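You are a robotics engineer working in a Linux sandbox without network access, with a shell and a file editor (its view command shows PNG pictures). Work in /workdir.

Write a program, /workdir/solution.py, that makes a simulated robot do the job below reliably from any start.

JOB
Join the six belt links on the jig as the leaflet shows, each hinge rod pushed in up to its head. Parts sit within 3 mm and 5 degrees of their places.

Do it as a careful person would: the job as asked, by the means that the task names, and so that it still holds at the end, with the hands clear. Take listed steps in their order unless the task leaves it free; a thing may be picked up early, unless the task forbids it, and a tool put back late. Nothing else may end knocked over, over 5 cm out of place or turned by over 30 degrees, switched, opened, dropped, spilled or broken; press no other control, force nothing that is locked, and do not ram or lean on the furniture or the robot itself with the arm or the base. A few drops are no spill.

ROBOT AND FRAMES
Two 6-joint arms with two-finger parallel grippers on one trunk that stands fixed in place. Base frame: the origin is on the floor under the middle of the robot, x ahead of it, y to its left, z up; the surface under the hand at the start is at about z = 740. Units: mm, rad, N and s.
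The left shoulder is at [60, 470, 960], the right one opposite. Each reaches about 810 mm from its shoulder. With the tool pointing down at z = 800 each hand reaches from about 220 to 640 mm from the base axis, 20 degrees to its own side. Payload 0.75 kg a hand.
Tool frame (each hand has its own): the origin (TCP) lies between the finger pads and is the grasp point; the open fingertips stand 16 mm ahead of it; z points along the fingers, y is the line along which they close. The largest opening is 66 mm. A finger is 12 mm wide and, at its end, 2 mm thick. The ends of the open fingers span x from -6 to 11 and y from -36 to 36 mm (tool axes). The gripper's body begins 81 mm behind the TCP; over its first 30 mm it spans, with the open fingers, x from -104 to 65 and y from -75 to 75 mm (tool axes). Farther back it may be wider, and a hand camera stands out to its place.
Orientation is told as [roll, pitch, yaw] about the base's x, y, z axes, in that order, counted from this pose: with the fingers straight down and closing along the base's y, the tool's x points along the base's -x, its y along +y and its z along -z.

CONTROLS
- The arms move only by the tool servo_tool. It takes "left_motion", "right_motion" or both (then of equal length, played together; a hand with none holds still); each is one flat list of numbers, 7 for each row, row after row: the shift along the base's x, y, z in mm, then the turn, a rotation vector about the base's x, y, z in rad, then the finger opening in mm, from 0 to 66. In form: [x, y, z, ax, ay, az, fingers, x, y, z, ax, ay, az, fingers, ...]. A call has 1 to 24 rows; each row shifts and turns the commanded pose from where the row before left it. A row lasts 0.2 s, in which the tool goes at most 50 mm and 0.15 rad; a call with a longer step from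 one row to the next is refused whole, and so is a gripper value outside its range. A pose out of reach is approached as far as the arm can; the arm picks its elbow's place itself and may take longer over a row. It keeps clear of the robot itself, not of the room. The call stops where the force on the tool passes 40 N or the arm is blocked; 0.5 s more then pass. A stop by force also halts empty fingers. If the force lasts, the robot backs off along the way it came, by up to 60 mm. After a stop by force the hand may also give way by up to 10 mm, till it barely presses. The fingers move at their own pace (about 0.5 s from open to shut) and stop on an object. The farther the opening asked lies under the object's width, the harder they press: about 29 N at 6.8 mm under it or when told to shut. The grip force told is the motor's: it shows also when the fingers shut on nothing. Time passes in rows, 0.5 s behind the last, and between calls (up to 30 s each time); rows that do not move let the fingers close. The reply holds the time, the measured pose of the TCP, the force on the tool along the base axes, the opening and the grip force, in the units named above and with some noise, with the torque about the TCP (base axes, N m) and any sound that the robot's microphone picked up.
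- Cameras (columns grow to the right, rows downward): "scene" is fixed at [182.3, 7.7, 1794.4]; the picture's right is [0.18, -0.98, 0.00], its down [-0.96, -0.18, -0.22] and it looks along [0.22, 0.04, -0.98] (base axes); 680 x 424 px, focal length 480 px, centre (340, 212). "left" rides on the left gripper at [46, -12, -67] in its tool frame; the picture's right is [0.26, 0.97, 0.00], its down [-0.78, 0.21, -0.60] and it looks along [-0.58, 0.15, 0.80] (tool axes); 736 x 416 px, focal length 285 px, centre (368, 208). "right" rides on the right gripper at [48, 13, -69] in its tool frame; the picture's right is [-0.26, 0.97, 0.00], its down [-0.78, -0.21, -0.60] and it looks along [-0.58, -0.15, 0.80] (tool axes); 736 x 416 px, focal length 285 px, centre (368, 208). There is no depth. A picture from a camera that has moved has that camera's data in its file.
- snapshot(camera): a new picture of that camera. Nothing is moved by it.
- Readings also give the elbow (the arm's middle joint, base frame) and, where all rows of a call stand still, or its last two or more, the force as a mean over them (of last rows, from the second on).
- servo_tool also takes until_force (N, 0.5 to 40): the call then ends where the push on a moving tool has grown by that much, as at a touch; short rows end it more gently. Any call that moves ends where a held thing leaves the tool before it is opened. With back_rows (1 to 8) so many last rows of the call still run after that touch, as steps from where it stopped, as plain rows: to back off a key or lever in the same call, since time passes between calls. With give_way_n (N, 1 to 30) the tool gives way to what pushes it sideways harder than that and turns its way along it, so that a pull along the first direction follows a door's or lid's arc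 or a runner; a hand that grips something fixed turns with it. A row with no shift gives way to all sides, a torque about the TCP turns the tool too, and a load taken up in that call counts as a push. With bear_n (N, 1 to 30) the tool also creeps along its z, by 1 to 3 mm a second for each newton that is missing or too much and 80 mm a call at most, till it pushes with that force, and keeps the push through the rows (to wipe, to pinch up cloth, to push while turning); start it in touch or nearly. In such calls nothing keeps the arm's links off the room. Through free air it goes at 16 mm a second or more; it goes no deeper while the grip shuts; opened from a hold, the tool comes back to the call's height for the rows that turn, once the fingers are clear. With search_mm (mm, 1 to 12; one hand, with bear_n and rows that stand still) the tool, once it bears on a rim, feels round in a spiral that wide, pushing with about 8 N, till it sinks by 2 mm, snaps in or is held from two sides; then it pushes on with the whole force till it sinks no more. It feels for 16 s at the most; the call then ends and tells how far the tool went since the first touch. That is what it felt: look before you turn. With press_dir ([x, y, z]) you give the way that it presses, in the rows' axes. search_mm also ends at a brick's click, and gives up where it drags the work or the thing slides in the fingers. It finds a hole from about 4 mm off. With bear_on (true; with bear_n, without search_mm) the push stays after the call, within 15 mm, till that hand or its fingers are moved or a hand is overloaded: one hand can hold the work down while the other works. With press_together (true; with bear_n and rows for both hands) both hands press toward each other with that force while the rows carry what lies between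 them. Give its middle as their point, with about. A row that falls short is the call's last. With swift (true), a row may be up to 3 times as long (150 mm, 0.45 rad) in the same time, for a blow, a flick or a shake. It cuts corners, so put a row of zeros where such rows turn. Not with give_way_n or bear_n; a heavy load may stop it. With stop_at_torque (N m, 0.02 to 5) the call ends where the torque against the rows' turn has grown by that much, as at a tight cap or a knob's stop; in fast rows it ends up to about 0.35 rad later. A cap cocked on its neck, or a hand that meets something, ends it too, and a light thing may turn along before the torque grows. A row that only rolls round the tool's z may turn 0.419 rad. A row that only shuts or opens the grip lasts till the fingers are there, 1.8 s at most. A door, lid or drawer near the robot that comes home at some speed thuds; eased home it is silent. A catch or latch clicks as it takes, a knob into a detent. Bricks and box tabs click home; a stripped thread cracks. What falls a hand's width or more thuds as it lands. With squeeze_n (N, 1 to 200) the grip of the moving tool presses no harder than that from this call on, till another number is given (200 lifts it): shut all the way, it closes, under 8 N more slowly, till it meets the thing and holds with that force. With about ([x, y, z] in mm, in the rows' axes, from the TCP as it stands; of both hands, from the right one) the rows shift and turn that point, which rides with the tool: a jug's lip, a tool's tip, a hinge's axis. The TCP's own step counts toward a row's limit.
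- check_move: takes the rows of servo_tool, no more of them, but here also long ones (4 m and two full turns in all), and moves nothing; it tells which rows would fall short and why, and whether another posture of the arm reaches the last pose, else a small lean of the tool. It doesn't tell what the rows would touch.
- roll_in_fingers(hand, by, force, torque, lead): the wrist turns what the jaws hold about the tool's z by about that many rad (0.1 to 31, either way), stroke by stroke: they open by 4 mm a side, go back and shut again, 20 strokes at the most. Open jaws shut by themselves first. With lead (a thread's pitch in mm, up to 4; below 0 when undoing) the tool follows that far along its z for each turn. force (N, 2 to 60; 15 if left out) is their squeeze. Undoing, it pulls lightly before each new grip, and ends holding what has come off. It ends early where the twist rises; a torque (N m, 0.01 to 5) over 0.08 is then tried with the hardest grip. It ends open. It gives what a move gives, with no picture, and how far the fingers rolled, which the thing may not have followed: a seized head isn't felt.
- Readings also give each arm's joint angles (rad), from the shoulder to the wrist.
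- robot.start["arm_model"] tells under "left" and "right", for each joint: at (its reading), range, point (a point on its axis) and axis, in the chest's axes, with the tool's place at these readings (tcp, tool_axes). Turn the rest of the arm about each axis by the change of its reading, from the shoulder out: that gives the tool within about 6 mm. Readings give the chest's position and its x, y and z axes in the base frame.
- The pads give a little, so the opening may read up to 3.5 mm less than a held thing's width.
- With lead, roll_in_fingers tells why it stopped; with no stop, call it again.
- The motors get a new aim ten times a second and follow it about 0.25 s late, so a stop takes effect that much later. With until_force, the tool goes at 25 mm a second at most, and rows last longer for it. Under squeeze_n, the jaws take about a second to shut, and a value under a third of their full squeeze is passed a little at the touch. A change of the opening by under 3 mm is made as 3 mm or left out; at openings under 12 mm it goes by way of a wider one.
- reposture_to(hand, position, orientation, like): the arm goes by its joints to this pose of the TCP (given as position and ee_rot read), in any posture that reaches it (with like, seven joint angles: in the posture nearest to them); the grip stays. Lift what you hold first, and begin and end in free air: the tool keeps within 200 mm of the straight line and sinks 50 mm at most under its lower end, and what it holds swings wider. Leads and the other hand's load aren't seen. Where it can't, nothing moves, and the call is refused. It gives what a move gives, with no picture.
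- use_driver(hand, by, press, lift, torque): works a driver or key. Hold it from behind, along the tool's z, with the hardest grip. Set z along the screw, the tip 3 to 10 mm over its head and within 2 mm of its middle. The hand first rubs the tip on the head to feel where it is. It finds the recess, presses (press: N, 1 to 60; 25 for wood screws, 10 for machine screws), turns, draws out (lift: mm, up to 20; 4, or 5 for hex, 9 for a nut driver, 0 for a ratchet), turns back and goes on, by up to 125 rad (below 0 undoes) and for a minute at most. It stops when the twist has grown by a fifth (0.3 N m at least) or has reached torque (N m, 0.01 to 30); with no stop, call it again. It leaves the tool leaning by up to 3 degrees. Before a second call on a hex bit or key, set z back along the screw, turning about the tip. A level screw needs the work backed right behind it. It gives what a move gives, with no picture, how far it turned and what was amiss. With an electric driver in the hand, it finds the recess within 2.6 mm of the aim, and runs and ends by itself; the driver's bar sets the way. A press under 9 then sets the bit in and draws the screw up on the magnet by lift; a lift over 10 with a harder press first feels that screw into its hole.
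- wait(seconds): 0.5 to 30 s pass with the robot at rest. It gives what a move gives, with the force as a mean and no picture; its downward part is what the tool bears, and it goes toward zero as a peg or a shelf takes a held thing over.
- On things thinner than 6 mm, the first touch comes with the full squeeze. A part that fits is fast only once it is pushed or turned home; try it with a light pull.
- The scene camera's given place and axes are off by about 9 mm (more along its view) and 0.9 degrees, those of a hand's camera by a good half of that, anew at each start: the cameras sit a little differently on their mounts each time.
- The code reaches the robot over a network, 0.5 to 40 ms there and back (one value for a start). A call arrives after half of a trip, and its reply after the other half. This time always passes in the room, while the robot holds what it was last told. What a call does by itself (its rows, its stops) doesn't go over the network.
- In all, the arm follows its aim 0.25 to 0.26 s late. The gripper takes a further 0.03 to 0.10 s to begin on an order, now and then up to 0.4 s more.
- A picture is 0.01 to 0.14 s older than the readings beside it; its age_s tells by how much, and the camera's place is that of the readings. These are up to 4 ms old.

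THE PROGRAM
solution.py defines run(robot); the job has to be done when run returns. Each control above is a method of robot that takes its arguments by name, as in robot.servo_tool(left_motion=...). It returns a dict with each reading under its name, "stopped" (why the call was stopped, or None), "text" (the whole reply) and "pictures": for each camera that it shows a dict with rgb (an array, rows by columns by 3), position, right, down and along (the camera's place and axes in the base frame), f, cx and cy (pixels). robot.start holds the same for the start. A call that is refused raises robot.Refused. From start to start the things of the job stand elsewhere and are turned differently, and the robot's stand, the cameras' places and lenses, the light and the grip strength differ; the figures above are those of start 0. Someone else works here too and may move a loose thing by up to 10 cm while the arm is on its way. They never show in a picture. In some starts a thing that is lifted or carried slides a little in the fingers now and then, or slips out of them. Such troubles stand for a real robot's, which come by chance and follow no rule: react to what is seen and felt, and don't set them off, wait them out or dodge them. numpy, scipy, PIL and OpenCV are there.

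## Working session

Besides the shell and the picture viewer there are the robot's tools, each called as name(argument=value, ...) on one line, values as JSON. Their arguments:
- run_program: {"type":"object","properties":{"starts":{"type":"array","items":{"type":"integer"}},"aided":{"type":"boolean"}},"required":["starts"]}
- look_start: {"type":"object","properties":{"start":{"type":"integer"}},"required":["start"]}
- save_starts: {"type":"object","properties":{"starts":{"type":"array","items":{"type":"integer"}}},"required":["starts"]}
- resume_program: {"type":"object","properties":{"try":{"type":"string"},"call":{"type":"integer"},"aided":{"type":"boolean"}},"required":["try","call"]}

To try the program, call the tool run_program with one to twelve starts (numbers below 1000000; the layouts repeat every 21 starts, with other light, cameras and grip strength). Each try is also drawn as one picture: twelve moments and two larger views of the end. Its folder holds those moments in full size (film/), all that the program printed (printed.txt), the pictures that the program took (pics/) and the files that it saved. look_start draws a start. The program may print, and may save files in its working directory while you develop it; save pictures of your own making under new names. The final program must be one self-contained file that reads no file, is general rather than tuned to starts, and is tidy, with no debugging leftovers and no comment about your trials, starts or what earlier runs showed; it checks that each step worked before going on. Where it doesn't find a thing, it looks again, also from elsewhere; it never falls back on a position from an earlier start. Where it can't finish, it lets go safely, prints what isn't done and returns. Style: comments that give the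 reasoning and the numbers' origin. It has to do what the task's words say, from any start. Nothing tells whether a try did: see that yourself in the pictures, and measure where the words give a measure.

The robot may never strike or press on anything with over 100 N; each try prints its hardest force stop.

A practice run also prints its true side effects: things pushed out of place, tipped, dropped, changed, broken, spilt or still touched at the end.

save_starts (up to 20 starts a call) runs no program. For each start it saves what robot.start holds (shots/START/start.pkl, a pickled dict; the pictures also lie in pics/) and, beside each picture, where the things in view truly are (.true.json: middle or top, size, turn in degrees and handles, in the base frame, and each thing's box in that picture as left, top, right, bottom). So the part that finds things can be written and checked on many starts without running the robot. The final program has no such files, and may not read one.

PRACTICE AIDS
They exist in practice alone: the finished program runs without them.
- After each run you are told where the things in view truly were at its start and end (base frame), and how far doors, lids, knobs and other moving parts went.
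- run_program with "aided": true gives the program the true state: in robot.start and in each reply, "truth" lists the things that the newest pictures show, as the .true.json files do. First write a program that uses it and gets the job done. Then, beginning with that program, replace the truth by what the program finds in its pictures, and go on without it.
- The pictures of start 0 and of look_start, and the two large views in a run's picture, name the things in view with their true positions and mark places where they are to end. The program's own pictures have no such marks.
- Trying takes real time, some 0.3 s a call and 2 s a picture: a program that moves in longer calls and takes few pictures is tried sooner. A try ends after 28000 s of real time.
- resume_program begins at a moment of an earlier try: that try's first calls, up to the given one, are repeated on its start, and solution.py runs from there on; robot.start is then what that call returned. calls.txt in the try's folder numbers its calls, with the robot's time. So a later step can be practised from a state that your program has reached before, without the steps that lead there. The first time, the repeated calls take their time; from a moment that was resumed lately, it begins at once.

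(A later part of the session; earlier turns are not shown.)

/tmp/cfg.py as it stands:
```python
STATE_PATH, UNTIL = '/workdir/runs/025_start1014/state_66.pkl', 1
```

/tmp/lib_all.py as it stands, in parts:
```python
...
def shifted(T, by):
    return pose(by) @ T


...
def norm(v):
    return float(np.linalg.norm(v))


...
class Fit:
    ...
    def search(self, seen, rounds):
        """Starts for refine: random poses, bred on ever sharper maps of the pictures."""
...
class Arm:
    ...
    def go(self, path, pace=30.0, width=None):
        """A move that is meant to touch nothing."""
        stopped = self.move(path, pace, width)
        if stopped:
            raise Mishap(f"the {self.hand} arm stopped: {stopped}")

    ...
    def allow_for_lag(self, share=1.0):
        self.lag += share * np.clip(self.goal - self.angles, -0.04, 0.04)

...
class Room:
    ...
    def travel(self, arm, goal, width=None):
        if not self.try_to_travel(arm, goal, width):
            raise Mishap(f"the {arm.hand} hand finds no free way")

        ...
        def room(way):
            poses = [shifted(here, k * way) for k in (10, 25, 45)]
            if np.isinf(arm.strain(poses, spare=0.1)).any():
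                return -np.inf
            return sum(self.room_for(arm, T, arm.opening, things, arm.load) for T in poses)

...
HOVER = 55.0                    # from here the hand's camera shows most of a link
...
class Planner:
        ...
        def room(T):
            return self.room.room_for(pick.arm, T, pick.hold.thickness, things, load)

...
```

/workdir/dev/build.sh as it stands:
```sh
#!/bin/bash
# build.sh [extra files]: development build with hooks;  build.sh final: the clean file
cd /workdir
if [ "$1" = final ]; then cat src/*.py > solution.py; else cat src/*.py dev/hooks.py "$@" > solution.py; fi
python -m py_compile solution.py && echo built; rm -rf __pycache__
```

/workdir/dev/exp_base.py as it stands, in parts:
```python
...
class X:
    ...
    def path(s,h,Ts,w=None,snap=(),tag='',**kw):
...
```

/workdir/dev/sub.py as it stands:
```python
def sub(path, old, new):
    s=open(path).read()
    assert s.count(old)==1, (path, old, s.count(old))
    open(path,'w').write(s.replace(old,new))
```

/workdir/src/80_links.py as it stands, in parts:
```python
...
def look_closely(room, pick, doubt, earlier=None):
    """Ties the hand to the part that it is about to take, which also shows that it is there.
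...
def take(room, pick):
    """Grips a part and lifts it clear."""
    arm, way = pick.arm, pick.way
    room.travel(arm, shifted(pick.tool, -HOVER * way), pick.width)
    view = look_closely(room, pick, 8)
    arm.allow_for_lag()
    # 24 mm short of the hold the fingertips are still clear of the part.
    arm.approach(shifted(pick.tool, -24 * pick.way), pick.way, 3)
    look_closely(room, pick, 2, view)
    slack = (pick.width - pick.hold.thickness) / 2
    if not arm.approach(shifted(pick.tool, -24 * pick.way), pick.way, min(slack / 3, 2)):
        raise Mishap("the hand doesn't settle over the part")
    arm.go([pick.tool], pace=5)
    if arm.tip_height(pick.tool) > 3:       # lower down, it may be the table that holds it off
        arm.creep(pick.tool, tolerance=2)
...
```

View /workdir/my/a.png

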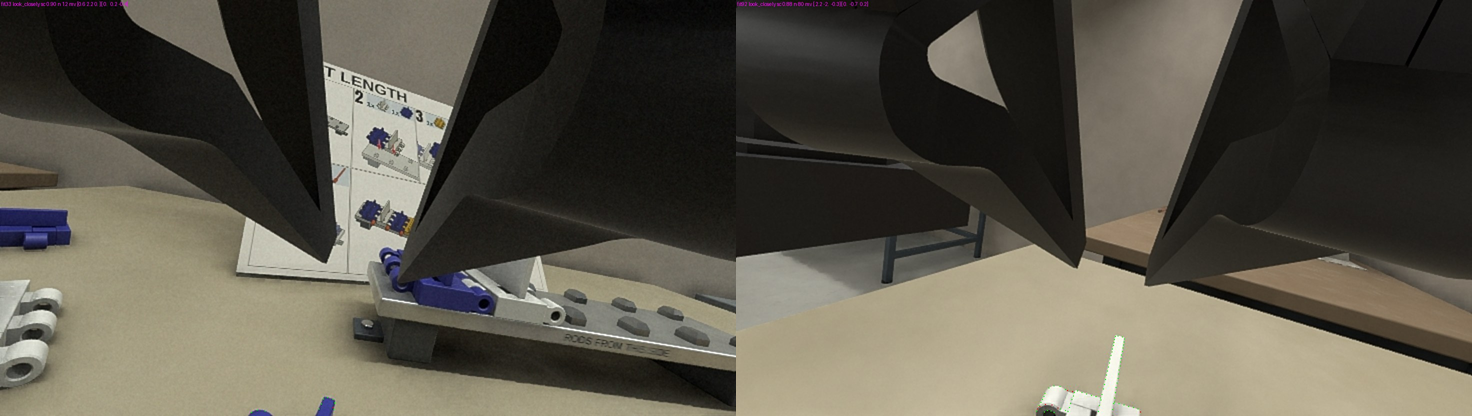

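```bash
cd /workdir && python - <<'E'
import sys; sys.path.insert(0,'dev')
from sub import sub
sub('src/80_links.py','''    arm, way = pick.arm, pick.way
    room.travel(arm, shifted(pick.tool, -HOVER * way), pick.width)
    view = look_closely(room, pick, 8)
    arm.allow_for_lag()
''','''    arm, hover = pick.arm, shifted(pick.tool, -HOVER * pick.way)
    room.travel(arm, hover, pick.width)
    # A hand that has come in too high has the part under its picture's edge.
    arm.allow_for_lag()
    arm.go([hover])
    view = look_closely(room, pick, 8)
''')
E
sed -n '/^def take/,/^def let_go/p' src/80_links.py; for s in 1050 1058 41 42 43 44 45 46 48 49 50 51; do echo -n "$s: "; grep -c "ok=False" runs/030_start$s/log.txt | tr '\n' ' '; grep -c TAKE runs/030_start$s/log.txt | tr '\n' ' '; grep "fitted" runs/030_start$s/log.txt | awk '{print $5}' | sort -n | head -8 | tr '\n' ' '; echo; done
```

```text
def take(room, pick):
    """Grips a part and lifts it clear."""
    arm, hover = pick.arm, shifted(pick.tool, -HOVER * pick.way)
    room.travel(arm, hover, pick.width)
    # A hand that has come in too high has the part under its picture's edge.
    arm.allow_for_lag()
    arm.go([hover])
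    view = look_closely(room, pick, 8)
    # 24 mm short of the hold the fingertips are still clear of the part.
    arm.approach(shifted(pick.tool, -24 * pick.way), pick.way, 3)
    look_closely(room, pick, 2, view)
    slack = (pick.width - pick.hold.thickness) / 2
    if not arm.approach(shifted(pick.tool, -24 * pick.way), pick.way, min(slack / 3, 2)):
        raise Mishap("the hand doesn't settle over the part")
    arm.go([pick.tool], pace=5)
    if arm.tip_height(pick.tool) > 3:       # lower down, it may be the table that holds it off
        arm.creep(pick.tool, tolerance=2)
    arm.grip(0)
    # A part that has yet to come round to the fingers reads wider, till it is lifted.
    if not arm.holds(pick.hold.thickness, 1.5 if pick.hold.square and not pick.thing.askew else 8):
        arm.grip(pick.width)
        arm.go([shifted(pick.tool, -24 * pick.way)], pace=8)
        room.lost.append(pick.thing)
        raise Mishap("the fingers have missed the part")
    room.forget(pick.thing)
    arm.load = Thing(pick.thing.shape, inv(pick.hold.T))
    out = shifted(arm.tool, pick.slide + 3 * UP)
    if pick.slide.any():
        arm.creep(out)
    arm.go([arm.raised(out, 25)], pace=8)
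    if not arm.holds(pick.hold.thickness):
        raise Mishap("the part hasn't come up with the fingers")


def let_go(arm):
1050: 0 13 0.00 0.00 0.54 0.58 0.58 0.58 0.59 0.59 
1058: 0 13 0.66 0.67 0.67 0.67 0.67 0.68 0.69 0.69 
41: 1 13 0.58 0.58 0.58 0.58 0.59 0.59 0.59 0.59 
42: 0 14 0.62 0.66 0.66 0.66 0.66 0.66 0.68 0.69 
43: 0 16 0.00 0.00 0.43 0.43 0.67 0.67 0.68 0.68 
44: 1 11 0.55 0.61 0.67 0.68 0.69 0.69 0.69 0.69 
45: 0 14 0.52 0.53 0.53 0.54 0.55 0.55 0.55 0.55 
46: 0 12 0.64 0.66 0.66 0.66 0.66 0.66 0.66 0.67 
48: 0 14 0.00 0.00 0.67 0.69 0.69 0.69 0.69 0.69 
49: 0 16 0.53 0.54 0.55 0.55 0.55 0.56 0.56 0.56 
50: 0 14 0.00 0.00 0.60 0.61 0.61 0.61 0.61 0.62 
51: 0 11 0.66 0.68 0.69 0.70 0.70 0.70 0.70 0.70 
```

```bash
cd /workdir && cat > /tmp/st.py <<'E'
import glob,re,numpy as np,collections
D=collections.defaultdict(list)
for f in sorted(glob.glob('runs/030_start*/log.txt')):
    for l in open(f):
        m=re.search(r'fit(\d+) (\S+) sc (\S+) n (\d+) mv \[(.*?)\]\[(.*?)\]',l)
        if m: D[m[2]].append((float(m[3]),int(m[4]),np.linalg.norm(np.array(m[5].split(),float)).round(1),np.linalg.norm(np.array(m[6].split(),float)).round(1),f.split('/')[1][9:],int(m[1])))
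for k,v in D.items():
    if k in('check_hinge','merit'): continue
    print(k,len(v)); print('  low score',[tuple(map(lambda x: x if isinstance(x,str) else float(x),r)) for r in sorted(v)[:10]]); print('  big move',[tuple(map(lambda x: x if isinstance(x,str) else float(x),r)) for r in sorted(v,key=lambda r:-r[2])[:8]])
E
python /tmp/st.py
```

```text
calibrate 24
  low score [(0.71, 240.0, 9.2, 0.6, '41', 1.0), (0.75, 236.0, 9.1, 0.6, '50', 2.0), (0.78, 240.0, 6.8, 0.9, '1050', 1.0), (0.78, 240.0, 8.1, 0.2, '46', 1.0), (0.78, 240.0, 9.1, 0.3, '48', 2.0), (0.8, 228.0, 12.5, 0.4, '49', 2.0), (0.8, 236.0, 8.0, 1.0, '45', 2.0), (0.8, 239.0, 5.0, 0.7, '51', 2.0), (0.81, 240.0, 5.4, 0.5, '49', 1.0), (0.81, 240.0, 8.9, 0.4, '46', 2.0)]
  big move [(0.83, 224.0, 15.3, 0.2, '45', 1.0), (0.8, 228.0, 12.5, 0.4, '49', 2.0), (0.84, 229.0, 12.2, 0.7, '44', 2.0), (0.85, 233.0, 9.4, 0.5, '51', 1.0), (0.71, 240.0, 9.2, 0.6, '41', 1.0), (0.83, 234.0, 9.2, 0.5, '50', 1.0), (0.78, 240.0, 9.1, 0.3, '48', 2.0), (0.75, 236.0, 9.1, 0.6, '50', 2.0)]
fitted 1188
  low score [(0.0, 0.0, 0.0, 0.0, '1050', 32.0), (0.0, 0.0, 0.0, 0.0, '1050', 33.0), (0.0, 0.0, 0.0, 0.0, '43', 107.0), (0.0, 0.0, 0.0, 0.0, '43', 108.0), (0.0, 0.0, 0.0, 0.0, '48', 101.0), (0.0, 0.0, 0.0, 0.0, '48', 102.0), (0.0, 0.0, 0.0, 0.0, '50', 84.0), (0.0, 0.0, 0.0, 0.0, '50', 85.0), (0.43, 189.0, 9.3, 0.9, '43', 80.0), (0.43, 189.0, 10.1, 0.8, '43', 81.0)]
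  big move [(0.83, 472.0, 34.0, 2.7, '48', 15.0), (0.86, 502.0, 32.7, 1.5, '48', 3.0), (0.87, 459.0, 24.7, 2.8, '42', 15.0), (0.8, 463.0, 20.5, 3.5, '49', 15.0), (0.88, 459.0, 20.1, 2.4, '44', 15.0), (0.89, 522.0, 18.7, 6.0, '51', 3.0), (0.87, 544.0, 18.4, 2.4, '1050', 15.0), (0.84, 466.0, 18.3, 1.3, '50', 3.0)]
look_closely 473
  low score [(0.11, 229.0, 0.9, 0.1, '48', 81.0), (0.14, 247.0, 17.9, 1.8, '50', 39.0), (0.26, 236.0, 21.6, 1.3, '49', 63.0), (0.28, 295.0, 28.6, 0.3, '42', 27.0), (0.44, 241.0, 24.5, 0.3, '43', 106.0), (0.51, 682.0, 1.8, 0.6, '43', 77.0), (0.56, 503.0, 0.6, 0.4, '49', 68.0), (0.57, 391.0, 33.7, 0.9, '43', 75.0), (0.58, 561.0, 0.1, 0.1, '45', 107.0), (0.59, 607.0, 0.7, 0.5, '43', 29.0)]
  big move [(0.57, 391.0, 33.7, 0.9, '43', 75.0), (0.28, 295.0, 28.6, 0.3, '42', 27.0), (0.44, 241.0, 24.5, 0.3, '43', 106.0), (0.26, 236.0, 21.6, 1.3, '49', 63.0), (0.14, 247.0, 17.9, 1.8, '50', 39.0), (0.79, 124.0, 13.0, 1.4, '1050', 156.0), (0.8, 123.0, 11.5, 1.3, '1050', 120.0), (0.82, 123.0, 11.5, 1.9, '1050', 231.0)]
check_link_in_hand 360
  low score [(0.52, 264.0, 0.1, 0.4, '43', 79.0), (0.54, 263.0, 1.7, 1.6, '43', 78.0), (0.6, 313.0, 0.1, 0.1, '45', 59.0), (0.6, 313.0, 0.2, 0.1, '45', 57.0), (0.61, 313.0, 0.4, 0.2, '45', 55.0), (0.62, 302.0, 0.4, 0.7, '1050', 106.0), (0.62, 306.0, 0.2, 0.5, '1050', 38.0), (0.62, 336.0, 0.1, 0.3, '46', 101.0), (0.62, 361.0, 1.8, 0.4, '43', 119.0), (0.63, 213.0, 3.3, 0.9, '49', 81.0)]
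  big move [(0.69, 358.0, 7.0, 0.7, '49', 94.0), (0.71, 307.0, 5.9, 2.8, '50', 113.0), (0.65, 316.0, 5.5, 0.5, '1050', 30.0), (0.75, 306.0, 5.3, 3.4, '1058', 75.0), (0.67, 353.0, 5.3, 2.3, '41', 71.0), (0.77, 330.0, 5.2, 2.4, '42', 96.0), (0.73, 258.0, 5.1, 5.0, '48', 39.0), (0.67, 336.0, 4.9, 2.7, '41', 31.0)]
seat_link 72
  low score [(0.66, 340.0, 1.7, 0.9, '41', 38.0), (0.67, 225.0, 0.9, 1.0, '45', 62.0), (0.67, 232.0, 1.2, 0.6, '49', 125.0), (0.67, 244.0, 1.6, 0.8, '45', 120.0), (0.67, 264.0, 0.3, 0.9, '45', 80.0), (0.68, 211.0, 0.9, 0.6, '41', 66.0), (0.69, 238.0, 1.0, 0.6, '49', 77.0), (0.7, 267.0, 2.2, 1.0, '50', 124.0), (0.71, 269.0, 1.1, 0.6, '43', 50.0), (0.71, 289.0, 1.1, 0.7, '46', 62.0)]
  big move [(0.7, 267.0, 2.2, 1.0, '50', 124.0), (0.81, 133.0, 1.9, 0.5, '42', 111.0), (0.74, 324.0, 1.8, 0.5, '44', 98.0), (0.66, 340.0, 1.7, 0.9, '41', 38.0), (0.74, 304.0, 1.7, 0.4, '46', 104.0), (0.67, 244.0, 1.6, 0.8, '45', 120.0), (0.78, 210.0, 1.4, 0.4, '1050', 101.0), (0.75, 368.0, 1.4, 0.6, '44', 62.0)]
check_rod_in_hand 243
  low score [(0.71, 128.0, 1.6, 0.9, '41', 169.0), (0.72, 144.0, 1.3, 0.1, '1050', 216.0), (0.72, 145.0, 1.8, 1.0, '1050', 210.0), (0.73, 145.0, 0.2, 0.1, '1050', 219.0), (0.75, 140.0, 4.4, 0.5, '43', 160.0), (0.75, 146.0, 1.4, 0.4, '1050', 213.0), (0.76, 200.0, 3.4, 1.7, '49', 255.0), (0.77, 109.0, 0.1, 0.4, '41', 175.0), (0.77, 129.0, 0.4, 0.6, '41', 172.0), (0.77, 167.0, 0.0, 0.2, '49', 261.0)]
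  big move [(0.89, 153.0, 6.0, 1.9, '1050', 163.0), (0.75, 140.0, 4.4, 0.5, '43', 160.0), (0.82, 131.0, 4.4, 1.4, '46', 266.0), (0.81, 206.0, 3.9, 1.5, '50', 258.0), (0.81, 203.0, 3.7, 0.1, '45', 297.0), (0.86, 156.0, 3.6, 2.1, '1050', 185.0), (0.85, 207.0, 3.4, 1.9, '44', 168.0), (0.76, 200.0, 3.4, 1.7, '49', 255.0)]
```

```bash
cd /workdir && cat dev/drops.py && echo "DROP_SEED, N_LINK, N_ROD = 5, 1, 1" > /tmp/cfg.py && dev/build.sh dev/drops.py /tmp/cfg.py
```

```text
# ================= development: open the fingers on the way, to practise picking parts up again
_DR = dict(plan=None, carries={'link': 0, 'rod': 0}, load=None, armed=None, rows=0)
_play0 = Arm.play
def _play(s, goals, **k):
    room = _D['room']
    if _DR['plan'] is None:
        rng = np.random.default_rng(int(abs(s.robot.start['left_position'][0]) * 10) + DROP_SEED)
        _DR['plan'] = {(kind, int(n)): (rng.uniform(10, 130) if rng.random() < 0.75 else None, int(rng.integers(3, 12)))
                       for kind, top, count in (('link', 9, N_LINK), ('rod', 7, N_ROD)) for n in rng.choice(np.arange(1, top), count, replace=False)}
        _log('DROP PLAN', _DR['plan'])
    if s.load and room and s.width == 0:
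        kind = 'rod' if s.load.shape is ROD else 'link'
        if _DR['load'] is not s.load:
            _DR['load'] = s.load; _DR['carries'][kind] += 1; _DR['rows'] = 0
            _DR['armed'] = _DR['plan'].get((kind, _DR['carries'][kind]))
        if _DR['armed']:
            near, rows = _DR['armed']
            hinge = min(set(range(5)) - room.closed)
            goal = apply(room.jig.T @ (HINGES[hinge] @ pose((0, -50, 0)) if kind == 'rod' else SLOTS[len(room.belt)]), (0, 0, 0))
            for n, q in enumerate(goals):
                _DR['rows'] += 1
                p = apply(s.true_pose(q) @ s.load.T, s.load.shape.middle)
                if (norm((p - goal)[:2]) < near + 30 * (kind == 'rod')) if near else _DR['rows'] > rows + 3:
                    _DR['armed'] = None
                    _play0(s, goals[:n + 1]); s.width = 24; _play0(s, [s.goal] * 4); s.width = 0; _play0(s, [s.goal] * 4)
                    _log('DROPPED', s.load.shape.colour, p, 'from goal', p - goal, 'opening', s.opening)
                    return 'the held thing left the tool'
    return _play0(s, goals, **k)
Arm.play = _play
built
```

run_program(starts=[215,220,221,222,223,224,225,226,227,228,229,230])

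```text
start 215: the program ran to its end; ended at 2227 s after 999 calls; force stops 0; side effects: none; picture: runs/031_start215/film.png
truly, at the start (base frame, mm): blue belt link middle [479.0, -19.0, 754.0], turned 102.0 degrees; white flight link middle [384.0, 222.0, 765.0], turned 152.0 degrees; blue belt link middle [391.0, 361.0, 754.0], turned 116.0 degrees; yellow marker link middle [509.0, 540.0, 754.0], turned 60.0 degrees; white flight link middle [559.0, 340.0, 765.0], turned 113.0 degrees; blue belt link middle [746.0, 387.0, 754.0], turned -14.0 degrees; hinge rod middle [470.0, -218.0, 769.0], turned -76.0 degrees; hinge rod middle [479.0, -257.0, 769.0], turned -76.0 degrees; hinge rod middle [489.0, -296.0, 769.0], turned -76.0 degrees; hinge rod middle [498.0, -335.0, 769.0], turned -76.0 degrees; hinge rod middle [507.0, -374.0, 769.0], turned -76.0 degrees; notched rod rest middle [498.0, -294.0, 755.0], turned -76.0 degrees
truly, at the end (base frame, mm): blue belt link middle [580.0, 85.0, 799.0], turned 91.0 degrees; white flight link middle [580.0, -15.0, 810.0], turned -89.0 degrees; blue belt link middle [580.0, 185.0, 799.0], turned -91.0 degrees; yellow marker link middle [580.0, 35.0, 799.0], turned 91.0 degrees; white flight link middle [580.0, 135.0, 810.0], turned 90.0 degrees; blue belt link middle [580.0, -65.0, 799.0], turned -90.0 degrees; hinge rod middle [572.0, 110.0, 791.0], turned -90.0 degrees; hinge rod middle [572.0, -40.0, 791.0], turned -90.0 degrees; hinge rod middle [572.0, 10.0, 791.0], turned -89.0 degrees; hinge rod middle [572.0, 60.0, 791.0], turned -89.0 degrees; hinge rod middle [571.0, 160.0, 791.0], turned -90.0 degrees
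Trying again: the fingers have missed the part
Trying again: the right arm stopped: the held thing left the tool
Trying again: the right arm stopped: the held thing left the tool
Done: the six links are joined, and each rod was seen to be in up to its head.

start 220: the program ran to its end; ended at 1801 s after 807 calls; force stops 0; side effects: none; picture: runs/031_start220/film.png
truly, at the start (base frame, mm): blue belt link middle [438.0, 260.0, 754.0], turned 76.0 degrees; white flight link middle [515.0, 421.0, 765.0], turned 127.0 degrees; blue belt link middle [510.0, 69.0, 754.0], turned 10.0 degrees; yellow marker link middle [379.0, 500.0, 754.0], turned 166.0 degrees; white flight link middle [372.0, 59.0, 765.0], turned 18.0 degrees; blue belt link middle [636.0, 535.0, 754.0], turned -134.0 degrees; hinge rod middle [366.0, -89.0, 769.0], turned -78.0 degrees; hinge rod middle [375.0, -128.0, 769.0], turned -78.0 degrees; hinge rod middle [383.0, -168.0, 769.0], turned -78.0 degrees; hinge rod middle [391.0, -207.0, 769.0], turned -78.0 degrees; hinge rod middle [399.0, -246.0, 769.0], turned -78.0 degrees; notched rod rest middle [392.0, -166.0, 755.0], turned -78.0 degrees
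truly, at the end (base frame, mm): blue belt link middle [580.0, 85.0, 799.0], turned 91.0 degrees; white flight link middle [580.0, -15.0, 810.0], turned 91.0 degrees; blue belt link middle [580.0, 185.0, 799.0], turned 89.0 degrees; yellow marker link middle [580.0, 35.0, 799.0], turned 90.0 degrees; white flight link middle [580.0, 135.0, 810.0], turned 91.0 degrees; blue belt link middle [580.0, -65.0, 799.0], turned -89.0 degrees; hinge rod middle [571.0, 160.0, 791.0], turned -90.0 degrees; hinge rod middle [572.0, 60.0, 791.0], turned -89.0 degrees; hinge rod middle [572.0, 110.0, 791.0], turned -89.0 degrees; hinge rod middle [572.0, -40.0, 791.0], turned -89.0 degrees; hinge rod middle [571.0, 10.0, 791.0], turned -89.0 degrees
Trying again: the right arm stopped: the held thing left the tool
Done: the six links are joined, and each rod was seen to be in up to its head.

start 221: the program ran to its end; ended at 1621 s after 720 calls; force stops 0; side effects: none; picture: runs/031_start221/film.png
truly, at the start (base frame, mm): blue belt link middle [300.0, 372.0, 754.0], turned -149.0 degrees; white flight link middle [595.0, 487.0, 765.0], turned 173.0 degrees; blue belt link middle [520.0, 370.0, 754.0], turned 106.0 degrees; yellow marker link middle [299.0, 581.0, 754.0], turned -168.0 degrees; white flight link middle [309.0, 2.0, 765.0], turned -85.0 degrees; blue belt link middle [517.0, 95.0, 754.0], turned -81.0 degrees; hinge rod middle [342.0, -85.0, 769.0], turned -86.0 degrees; hinge rod middle [346.0, -125.0, 769.0], turned -86.0 degrees; hinge rod middle [349.0, -165.0, 769.0], turned -86.0 degrees; hinge rod middle [352.0, -205.0, 769.0], turned -86.0 degrees; hinge rod middle [355.0, -245.0, 769.0], turned -86.0 degrees; notched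 rod rest middle [358.0, -164.0, 755.0], turned -86.0 degrees; leaflet middle [709.0, -45.0, 873.0], turned -96.0 degrees
truly, at the end (base frame, mm): blue belt link middle [430.0, -65.0, 799.0], turned 90.0 degrees; white flight link middle [430.0, -15.0, 810.0], turned 91.0 degrees; blue belt link middle [430.0, 85.0, 799.0], turned -89.0 degrees; yellow marker link middle [430.0, 35.0, 799.0], turned 91.0 degrees; white flight link middle [430.0, 136.0, 810.0], turned -90.0 degrees; blue belt link middle [430.0, 185.0, 799.0], turned -89.0 degrees; hinge rod middle [422.0, 10.0, 791.0], turned 91.0 degrees; hinge rod middle [422.0, 160.0, 791.0], turned -90.0 degrees; hinge rod middle [422.0, 110.0, 791.0], turned -90.0 degrees; hinge rod middle [420.0, 60.0, 791.0], turned -89.0 degrees; hinge rod middle [422.0, -40.0, 791.0], turned -90.0 degrees
Trying again: the part isn't where it was
Trying again: the right arm stopped: the held thing left the tool
Done: the six links are joined, and each rod was seen to be in up to its head.

start 222: the program ran to its end; ended at 1624 s after 765 calls; force stops 0; side effects: none; picture: runs/031_start222/film.png
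truly, at the start (base frame, mm): blue belt link middle [310.0, 351.0, 754.0], turned 32.0 degrees; white flight link middle [346.0, 173.0, 765.0], turned 20.0 degrees; blue belt link middle [576.0, 166.0, 754.0], turned -155.0 degrees; yellow marker link middle [478.0, 549.0, 754.0], turned -60.0 degrees; white flight link middle [407.0, -51.0, 765.0], turned 162.0 degrees; blue belt link middle [626.0, 356.0, 754.0], turned 127.0 degrees; hinge rod middle [487.0, -212.0, 769.0], turned -117.0 degrees; hinge rod middle [469.0, -248.0, 769.0], turned -117.0 degrees; hinge rod middle [451.0, -283.0, 769.0], turned -117.0 degrees; hinge rod middle [433.0, -319.0, 769.0], turned -117.0 degrees; hinge rod middle [414.0, -355.0, 769.0], turned -117.0 degrees; notched rod rest middle [459.0, -288.0, 755.0], turned -117.0 degrees
truly, at the end (base frame, mm): blue belt link middle [480.0, -65.0, 799.0], turned 90.0 degrees; white flight link middle [480.0, 135.0, 810.0], turned -90.0 degrees; blue belt link middle [480.0, 185.0, 799.0], turned -89.0 degrees; yellow marker link middle [480.0, 35.0, 799.0], turned 90.0 degrees; white flight link middle [480.0, -15.0, 810.0], turned 90.0 degrees; blue belt link middle [480.0, 85.0, 799.0], turned 90.0 degrees; hinge rod middle [471.0, 160.0, 791.0], turned -89.0 degrees; hinge rod middle [472.0, 111.0, 791.0], turned -90.0 degrees; hinge rod middle [472.0, 60.0, 791.0], turned -90.0 degrees; hinge rod middle [472.0, 10.0, 791.0], turned 90.0 degrees; hinge rod middle [472.0, -40.0, 791.0], turned -90.0 degrees
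Trying again: the left arm stopped: the held thing left the tool
Trying again: the right arm stopped: the held thing left the tool
Done: the six links are joined, and each rod was seen to be in up to its head.

start 223: the program ran to its end; ended at 1835 s after 861 calls; force stops 0; side effects: none; picture: runs/031_start223/film.png
truly, at the start (base frame, mm): blue belt link middle [263.0, 167.0, 754.0], turned -173.0 degrees; white flight link middle [541.0, 229.0, 765.0], turned 157.0 degrees; blue belt link middle [321.0, 338.0, 754.0], turned 21.0 degrees; yellow marker link middle [414.0, 213.0, 754.0], turned 57.0 degrees; white flight link middle [400.0, 48.0, 765.0], turned 146.0 degrees; blue belt link middle [560.0, 391.0, 754.0], turned -91.0 degrees; hinge rod middle [377.0, -179.0, 769.0], turned -98.0 degrees; hinge rod middle [372.0, -219.0, 769.0], turned -98.0 degrees; hinge rod middle [366.0, -259.0, 769.0], turned -98.0 degrees; hinge rod middle [361.0, -298.0, 769.0], turned -98.0 degrees; hinge rod middle [355.0, -338.0, 769.0], turned -98.0 degrees; notched rod rest middle [376.0, -260.0, 755.0], turned -98.0 degrees
truly, at the end (base frame, mm): blue belt link middle [480.0, 86.0, 799.0], turned 90.0 degrees; white flight link middle [480.0, 35.0, 810.0], turned 91.0 degrees; blue belt link middle [480.0, -15.0, 799.0], turned -89.0 degrees; yellow marker link middle [480.0, -65.0, 799.0], turned -90.0 degrees; white flight link middle [480.0, -115.0, 810.0], turned 91.0 degrees; blue belt link middle [480.0, -165.0, 799.0], turned 91.0 degrees; hinge rod middle [472.0, 60.0, 791.0], turned -90.0 degrees; hinge rod middle [472.0, 10.0, 791.0], turned -89.0 degrees; hinge rod middle [472.0, -40.0, 791.0], turned -90.0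 degrees; hinge rod middle [472.0, -90.0, 791.0], turned -89.0 degrees; hinge rod middle [472.0, -140.0, 791.0], turned -89.0 degrees
Trying again: the left arm stopped: the held thing left the tool
Trying again: the right arm stopped: the held thing left the tool
Done: the six links are joined, and each rod was seen to be in up to its head.

start 224: the program ran to its end; ended at 1881 s after 726 calls; force stops 5, the hardest at 46 N; side effects: none; picture: runs/031_start224/film.png
truly, at the start (base frame, mm): blue belt link middle [299.0, 583.0, 754.0], turned 125.0 degrees; white flight link middle [311.0, 368.0, 765.0], turned 93.0 degrees; blue belt link middle [419.0, 507.0, 754.0], turned 69.0 degrees; yellow marker link middle [531.0, 305.0, 754.0], turned 160.0 degrees; white flight link middle [373.0, 132.0, 765.0], turned 2.0 degrees; blue belt link middle [677.0, 542.0, 754.0], turned -142.0 degrees; hinge rod middle [492.0, -147.0, 769.0], turned -101.0 degrees; hinge rod middle [484.0, -187.0, 769.0], turned -101.0 degrees; hinge rod middle [476.0, -226.0, 769.0], turned -101.0 degrees; hinge rod middle [469.0, -265.0, 769.0], turned -101.0 degrees; hinge rod middle [461.0, -305.0, 769.0], turned -101.0 degrees; notched rod rest middle [486.0, -228.0, 755.0], turned -101.0 degrees; leaflet middle [740.0, 117.0, 873.0], turned -92.0 degrees
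truly, at the end (base frame, mm): blue belt link middle [378.0, -2.0, 754.0], turned 90.0 degrees; white flight link middle [311.0, 368.0, 765.0], turned 93.0 degrees; blue belt link middle [480.0, 185.0, 799.0], turned 90.0 degrees; yellow marker link middle [531.0, 305.0, 754.0], turned 160.0 degrees; white flight link middle [480.0, 135.0, 810.0], turned -90.0 degrees; blue belt link middle [480.0, 85.0, 799.0], turned -91.0 degrees; hinge rod middle [492.0, -147.0, 769.0], turned -101.0 degrees; hinge rod middle [484.0, -187.0, 769.0], turned -101.0 degrees; hinge rod middle [476.0, -226.0, 769.0], turned -101.0 degrees; hinge rod middle [469.0, -265.0, 769.0], turned -101.0 degrees; hinge rod middle [461.0, -305.0, 769.0], turned -101.0 degrees
Trying again: the link doesn't go down onto its teeth
Trying again: the left arm stopped: the held thing left the tool
Trying again: the left arm stopped: stopped in row 10 (left hand): the held thing left the tool; the commanded pose is now the measured one
Trying again: the left arm stopped: stopped in row 10 (left hand): the force on the tool passed its limit at 46 N (the readings are from after the stop); the commanded pose is now the measured one
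Trying again: the left arm stopped: stopped in row 10 (left hand): the force on the tool passed its limit at 40 N (the readings are from after the stop); the commanded pose is now the measured one
Trying again: the left arm stopped: stopped in row 10 (left hand): the force on the tool passed its limit at 40 N (the readings are from after the stop); the commanded pose is now the measured one
Trying again: the left arm stopped: stopped in row 10 (left hand): the force on the tool passed its limit at 40 N (the readings are from after the stop); the commanded pose is now the measured one
Trying again: the left arm stopped: stopped in row 10 (left hand): the force on the tool passed its limit at 40 N (the readings are from after the stop); the commanded pose is now the measured one
Trying again: the left arm stopped: stopped in row 8 (left hand): the held thing left the tool; the commanded pose is now the measured one
Trying again: the left arm stopped: out of reach
Trying again: the left arm stopped: stopped in row 4 (left hand): the held thing left the tool; the commanded pose is now the measured one
Not done: link 3 from the left (blue) isn't on the jig.
Not done: link 4 from the left (yellow) isn't on the jig.
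Not done: link 5 from the left (white) isn't on the jig.
Not done: link 6 from the left (blue) isn't on the jig.
Not done: the rod of hinge 1 from the left isn't home.
Not done: the rod of hinge 2 from the left isn't home.
Not done: the rod of hinge 3 from the left isn't home.
Not done: the rod of hinge 4 from the left isn't home.
Not done: the rod of hinge 5 from the left isn't home.

start 225: the program ran to its end; ended at 1774 s after 805 calls; force stops 0; side effects: none; picture: runs/031_start225/film.png
truly, at the start (base frame, mm): blue belt link middle [380.0, 240.0, 754.0], turned 114.0 degrees; white flight link middle [393.0, 102.0, 765.0], turned -27.0 degrees; blue belt link middle [581.0, 346.0, 754.0], turned 113.0 degrees; yellow marker link middle [353.0, 445.0, 754.0], turned 0.0 degrees; white flight link middle [332.0, 342.0, 765.0], turned -97.0 degrees; blue belt link middle [545.0, 520.0, 754.0], turned -137.0 degrees; hinge rod middle [468.0, -175.0, 769.0], turned -84.0 degrees; hinge rod middle [472.0, -215.0, 769.0], turned -84.0 degrees; hinge rod middle [477.0, -254.0, 769.0], turned -84.0 degrees; hinge rod middle [481.0, -294.0, 769.0], turned -84.0 degrees; hinge rod middle [486.0, -334.0, 769.0], turned -84.0 degrees; notched rod rest middle [486.0, -253.0, 755.0], turned -84.0 degrees
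truly, at the end (base frame, mm): blue belt link middle [530.0, 135.0, 799.0], turned 91.0 degrees; white flight link middle [530.0, 85.0, 810.0], turned -90.0 degrees; blue belt link middle [530.0, 35.0, 799.0], turned 90.0 degrees; yellow marker link middle [530.0, -15.0, 799.0], turned 90.0 degrees; white flight link middle [530.0, -65.0, 810.0], turned 91.0 degrees; blue belt link middle [530.0, -115.0, 799.0], turned 91.0 degrees; hinge rod middle [522.0, 110.0, 791.0], turned -89.0 degrees; hinge rod middle [522.0, 60.0, 791.0], turned -90.0 degrees; hinge rod middle [522.0, 10.0, 791.0], turned -90.0 degrees; hinge rod middle [521.0, -40.0, 791.0], turned -90.0 degrees; hinge rod middle [522.0, -90.0, 791.0], turned -89.0 degrees
Trying again: the part isn't where it was
Trying again: the right arm stopped: the held thing left the tool
Done: the six links are joined, and each rod was seen to be in up to its head.

start 226: the program ran to its end; ended at 2146 s after 956 calls; force stops 0; side effects: none; picture: runs/031_start226/film.png
truly, at the start (base frame, mm): blue belt link middle [449.0, 34.0, 754.0], turned 2.0 degrees; white flight link middle [613.0, 51.0, 765.0], turned 140.0 degrees; blue belt link middle [628.0, 176.0, 754.0], turned -30.0 degrees; yellow marker link middle [336.0, 397.0, 754.0], turned -166.0 degrees; white flight link middle [389.0, -76.0, 765.0], turned 166.0 degrees; blue belt link middle [646.0, 287.0, 754.0], turned -94.0 degrees; hinge rod middle [330.0, -175.0, 769.0], turned -95.0 degrees; hinge rod middle [326.0, -214.0, 769.0], turned -95.0 degrees; hinge rod middle [323.0, -254.0, 769.0], turned -95.0 degrees; hinge rod middle [319.0, -294.0, 769.0], turned -95.0 degrees; hinge rod middle [315.0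, -334.0, 769.0], turned -95.0 degrees; notched rod rest middle [332.0, -255.0, 755.0], turned -95.0 degrees
truly, at the end (base frame, mm): blue belt link middle [530.0, 85.0, 799.0], turned 90.0 degrees; white flight link middle [530.0, -115.0, 810.0], turned 91.0 degrees; blue belt link middle [530.0, -15.0, 799.0], turned -89.0 degrees; yellow marker link middle [530.0, -65.0, 799.0], turned 90.0 degrees; white flight link middle [530.0, 35.0, 810.0], turned -90.0 degrees; blue belt link middle [530.0, -165.0, 799.0], turned 90.0 degrees; hinge rod middle [522.0, -90.0, 791.0], turned -89.0 degrees; hinge rod middle [522.0, 10.0, 791.0], turned -90.0 degrees; hinge rod middle [521.0, -40.0, 791.0], turned -89.0 degrees; hinge rod middle [522.0, -140.0, 791.0], turned -89.0 degrees
Trying again: the left arm stopped: the held thing left the tool
Trying again: the part isn't where it was
Trying again: the part isn't where it was
Trying again: the right arm stopped: the held thing left the tool
Done: the six links are joined, and each rod was seen to be in up to its head.

start 227: the program ran to its end; ended at 1702 s after 779 calls; force stops 0; side effects: none; picture: runs/031_start227/film.png
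truly, at the start (base frame, mm): blue belt link middle [363.0, 266.0, 754.0], turned 37.0 degrees; white flight link middle [478.0, 466.0, 765.0], turned -43.0 degrees; blue belt link middle [580.0, 323.0, 754.0], turned 94.0 degrees; yellow marker link middle [443.0, 601.0, 754.0], turned 90.0 degrees; white flight link middle [570.0, 211.0, 765.0], turned -175.0 degrees; blue belt link middle [601.0, 514.0, 754.0], turned -77.0 degrees; hinge rod middle [470.0, -156.0, 769.0], turned -86.0 degrees; hinge rod middle [473.0, -196.0, 769.0], turned -86.0 degrees; hinge rod middle [475.0, -236.0, 769.0], turned -86.0 degrees; hinge rod middle [478.0, -276.0, 769.0], turned -86.0 degrees; hinge rod middle [481.0, -316.0, 769.0], turned -86.0 degrees; notched rod rest middle [485.0, -235.0, 755.0], turned -86.0 degrees
truly, at the end (base frame, mm): blue belt link middle [480.0, 135.0, 799.0], turned -90.0 degrees; white flight link middle [480.0, 35.0, 810.0], turned -90.0 degrees; blue belt link middle [480.0, 235.0, 799.0], turned 91.0 degrees; yellow marker link middle [480.0, 85.0, 799.0], turned -89.0 degrees; white flight link middle [480.0, 185.0, 810.0], turned -90.0 degrees; blue belt link middle [480.0, -15.0, 799.0], turned -90.0 degrees; hinge rod middle [472.0, 210.0, 791.0], turned -89.0 degrees; hinge rod middle [472.0, 161.0, 791.0], turned -90.0 degrees; hinge rod middle [472.0, 60.0, 791.0], turned -89.0 degrees; hinge rod middle [471.0, 110.0, 791.0], turned -90.0 degrees; hinge rod middle [472.0, 10.0, 791.0], turned -90.0 degrees
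truly, parts that move: spares box lid flap turns from 90 (shut) to 0 (open) degrees: 0 at the start, 0 to 0 on the way, 0 at the end
Trying again: the left arm stopped: the held thing left the tool
Trying again: the right arm stopped: the held thing left the tool
Done: the six links are joined, and each rod was seen to be in up to its head.

start 228: the program ran to its end; ended at 1663 s after 768 calls; force stops 0; side effects: none; picture: runs/031_start228/film.png
truly, at the start (base frame, mm): blue belt link middle [448.0, -27.0, 754.0], turned 43.0 degrees; white flight link middle [571.0, 304.0, 765.0], turned 173.0 degrees; blue belt link middle [348.0, 147.0, 754.0], turned 23.0 degrees; yellow marker link middle [378.0, 454.0, 754.0], turned 166.0 degrees; white flight link middle [633.0, 163.0, 765.0], turned 80.0 degrees; blue belt link middle [732.0, 363.0, 754.0], turned 92.0 degrees; hinge rod middle [584.0, -187.0, 769.0], turned -93.0 degrees; hinge rod middle [582.0, -227.0, 769.0], turned -93.0 degrees; hinge rod middle [579.0, -267.0, 769.0], turned -93.0 degrees; hinge rod middle [577.0, -307.0, 769.0], turned -93.0 degrees; hinge rod middle [574.0, -347.0, 769.0], turned -93.0 degrees; notched rod rest middle [589.0, -267.0, 755.0], turned -93.0 degrees
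truly, at the end (base frame, mm): blue belt link middle [530.0, 36.0, 799.0], turned 90.0 degrees; white flight link middle [530.0, -65.0, 810.0], turned -89.0 degrees; blue belt link middle [530.0, 135.0, 799.0], turned -89.0 degrees; yellow marker link middle [530.0, -14.0, 799.0], turned 90.0 degrees; white flight link middle [530.0, 85.0, 810.0], turned 90.0 degrees; blue belt link middle [530.0, -115.0, 799.0], turned 91.0 degrees; hinge rod middle [520.0, -40.0, 791.0], turned -90.0 degrees; hinge rod middle [522.0, 110.0, 791.0], turned -89.0 degrees; hinge rod middle [522.0, 61.0, 791.0], turned -90.0 degrees; hinge rod middle [522.0, -90.0, 791.0], turned 91.0 degrees; hinge rod middle [522.0, 10.0, 791.0], turned -90.0 degrees
Trying again: the right arm stopped: the held thing left the tool
Trying again: the right arm stopped: the held thing left the tool
Done: the six links are joined, and each rod was seen to be in up to its head.

start 229: the program ran to its end; ended at 1777 s after 803 calls; force stops 0; side effects: none; picture: runs/031_start229/film.png
truly, at the start (base frame, mm): blue belt link middle [370.0, 213.0, 754.0], turned -175.0 degrees; white flight link middle [434.0, 356.0, 765.0], turned 112.0 degrees; blue belt link middle [333.0, 25.0, 754.0], turned -8.0 degrees; yellow marker link middle [330.0, 523.0, 754.0], turned -119.0 degrees; white flight link middle [617.0, 268.0, 765.0], turned 175.0 degrees; blue belt link middle [646.0, 367.0, 754.0], turned 99.0 degrees; hinge rod middle [402.0, -306.0, 769.0], turned -53.0 degrees; hinge rod middle [427.0, -338.0, 769.0], turned -53.0 degrees; hinge rod middle [451.0, -370.0, 769.0], turned -53.0 degrees; hinge rod middle [475.0, -402.0, 769.0], turned -53.0 degrees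; hinge rod middle [499.0, -433.0, 769.0], turned -53.0 degrees; notched rod rest middle [458.0, -364.0, 755.0], turned -53.0 degrees
truly, at the end (base frame, mm): blue belt link middle [480.0, 135.0, 799.0], turned 91.0 degrees; white flight link middle [480.0, 85.0, 810.0], turned -90.0 degrees; blue belt link middle [480.0, 35.0, 799.0], turned 90.0 degrees; yellow marker link middle [480.0, -15.0, 799.0], turned 91.0 degrees; white flight link middle [480.0, -65.0, 810.0], turned 91.0 degrees; blue belt link middle [480.0, -115.0, 799.0], turned -90.0 degrees; hinge rod middle [472.0, -40.0, 791.0], turned -89.0 degrees; hinge rod middle [472.0, -90.0, 791.0], turned -90.0 degrees; hinge rod middle [472.0, 10.0, 791.0], turned -90.0 degrees; hinge rod middle [472.0, 61.0, 791.0], turned -90.0 degrees; hinge rod middle [472.0, 110.0, 791.0], turned -89.0 degrees
Trying again: the left arm stopped: the held thing left the tool
Done: the six links are joined, and each rod was seen to be in up to its head.

start 230: the program ran to its end; ended at 1562 s after 748 calls; force stops 0; side effects: none; picture: runs/031_start230/film.png
truly, at the start (base frame, mm): blue belt link middle [336.0, 312.0, 754.0], turned 89.0 degrees; white flight link middle [417.0, 96.0, 765.0], turned 74.0 degrees; blue belt link middle [514.0, 396.0, 754.0], turned -158.0 degrees; yellow marker link middle [360.0, 474.0, 754.0], turned -20.0 degrees; white flight link middle [442.0, 210.0, 765.0], turned -154.0 degrees; blue belt link middle [715.0, 217.0, 754.0], turned 86.0 degrees; hinge rod middle [398.0, -235.0, 769.0], turned -110.0 degrees; hinge rod middle [385.0, -273.0, 769.0], turned -110.0 degrees; hinge rod middle [371.0, -310.0, 769.0], turned -110.0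 degrees; hinge rod middle [357.0, -348.0, 769.0], turned -110.0 degrees; hinge rod middle [343.0, -386.0, 769.0], turned -110.0 degrees; notched rod rest middle [380.0, -314.0, 755.0], turned -110.0 degrees
truly, at the end (base frame, mm): blue belt link middle [530.0, 35.0, 799.0], turned 90.0 degrees; white flight link middle [530.0, 85.0, 810.0], turned 90.0 degrees; blue belt link middle [530.0, 135.0, 799.0], turned 91.0 degrees; yellow marker link middle [530.0, -15.0, 799.0], turned -90.0 degrees; white flight link middle [530.0, -64.0, 810.0], turned -90.0 degrees; blue belt link middle [530.0, -114.0, 799.0], turned 90.0 degrees; hinge rod middle [521.0, 61.0, 791.0], turned -90.0 degrees; hinge rod middle [522.0, 10.0, 791.0], turned -90.0 degrees; hinge rod middle [521.0, -40.0, 791.0], turned -90.0 degrees; hinge rod middle [522.0, -89.0, 791.0], turned -90.0 degrees
Trying again: the left arm stopped: the held thing left the tool
Done: the six links are joined, and each rod was seen to be in up to its head.
```

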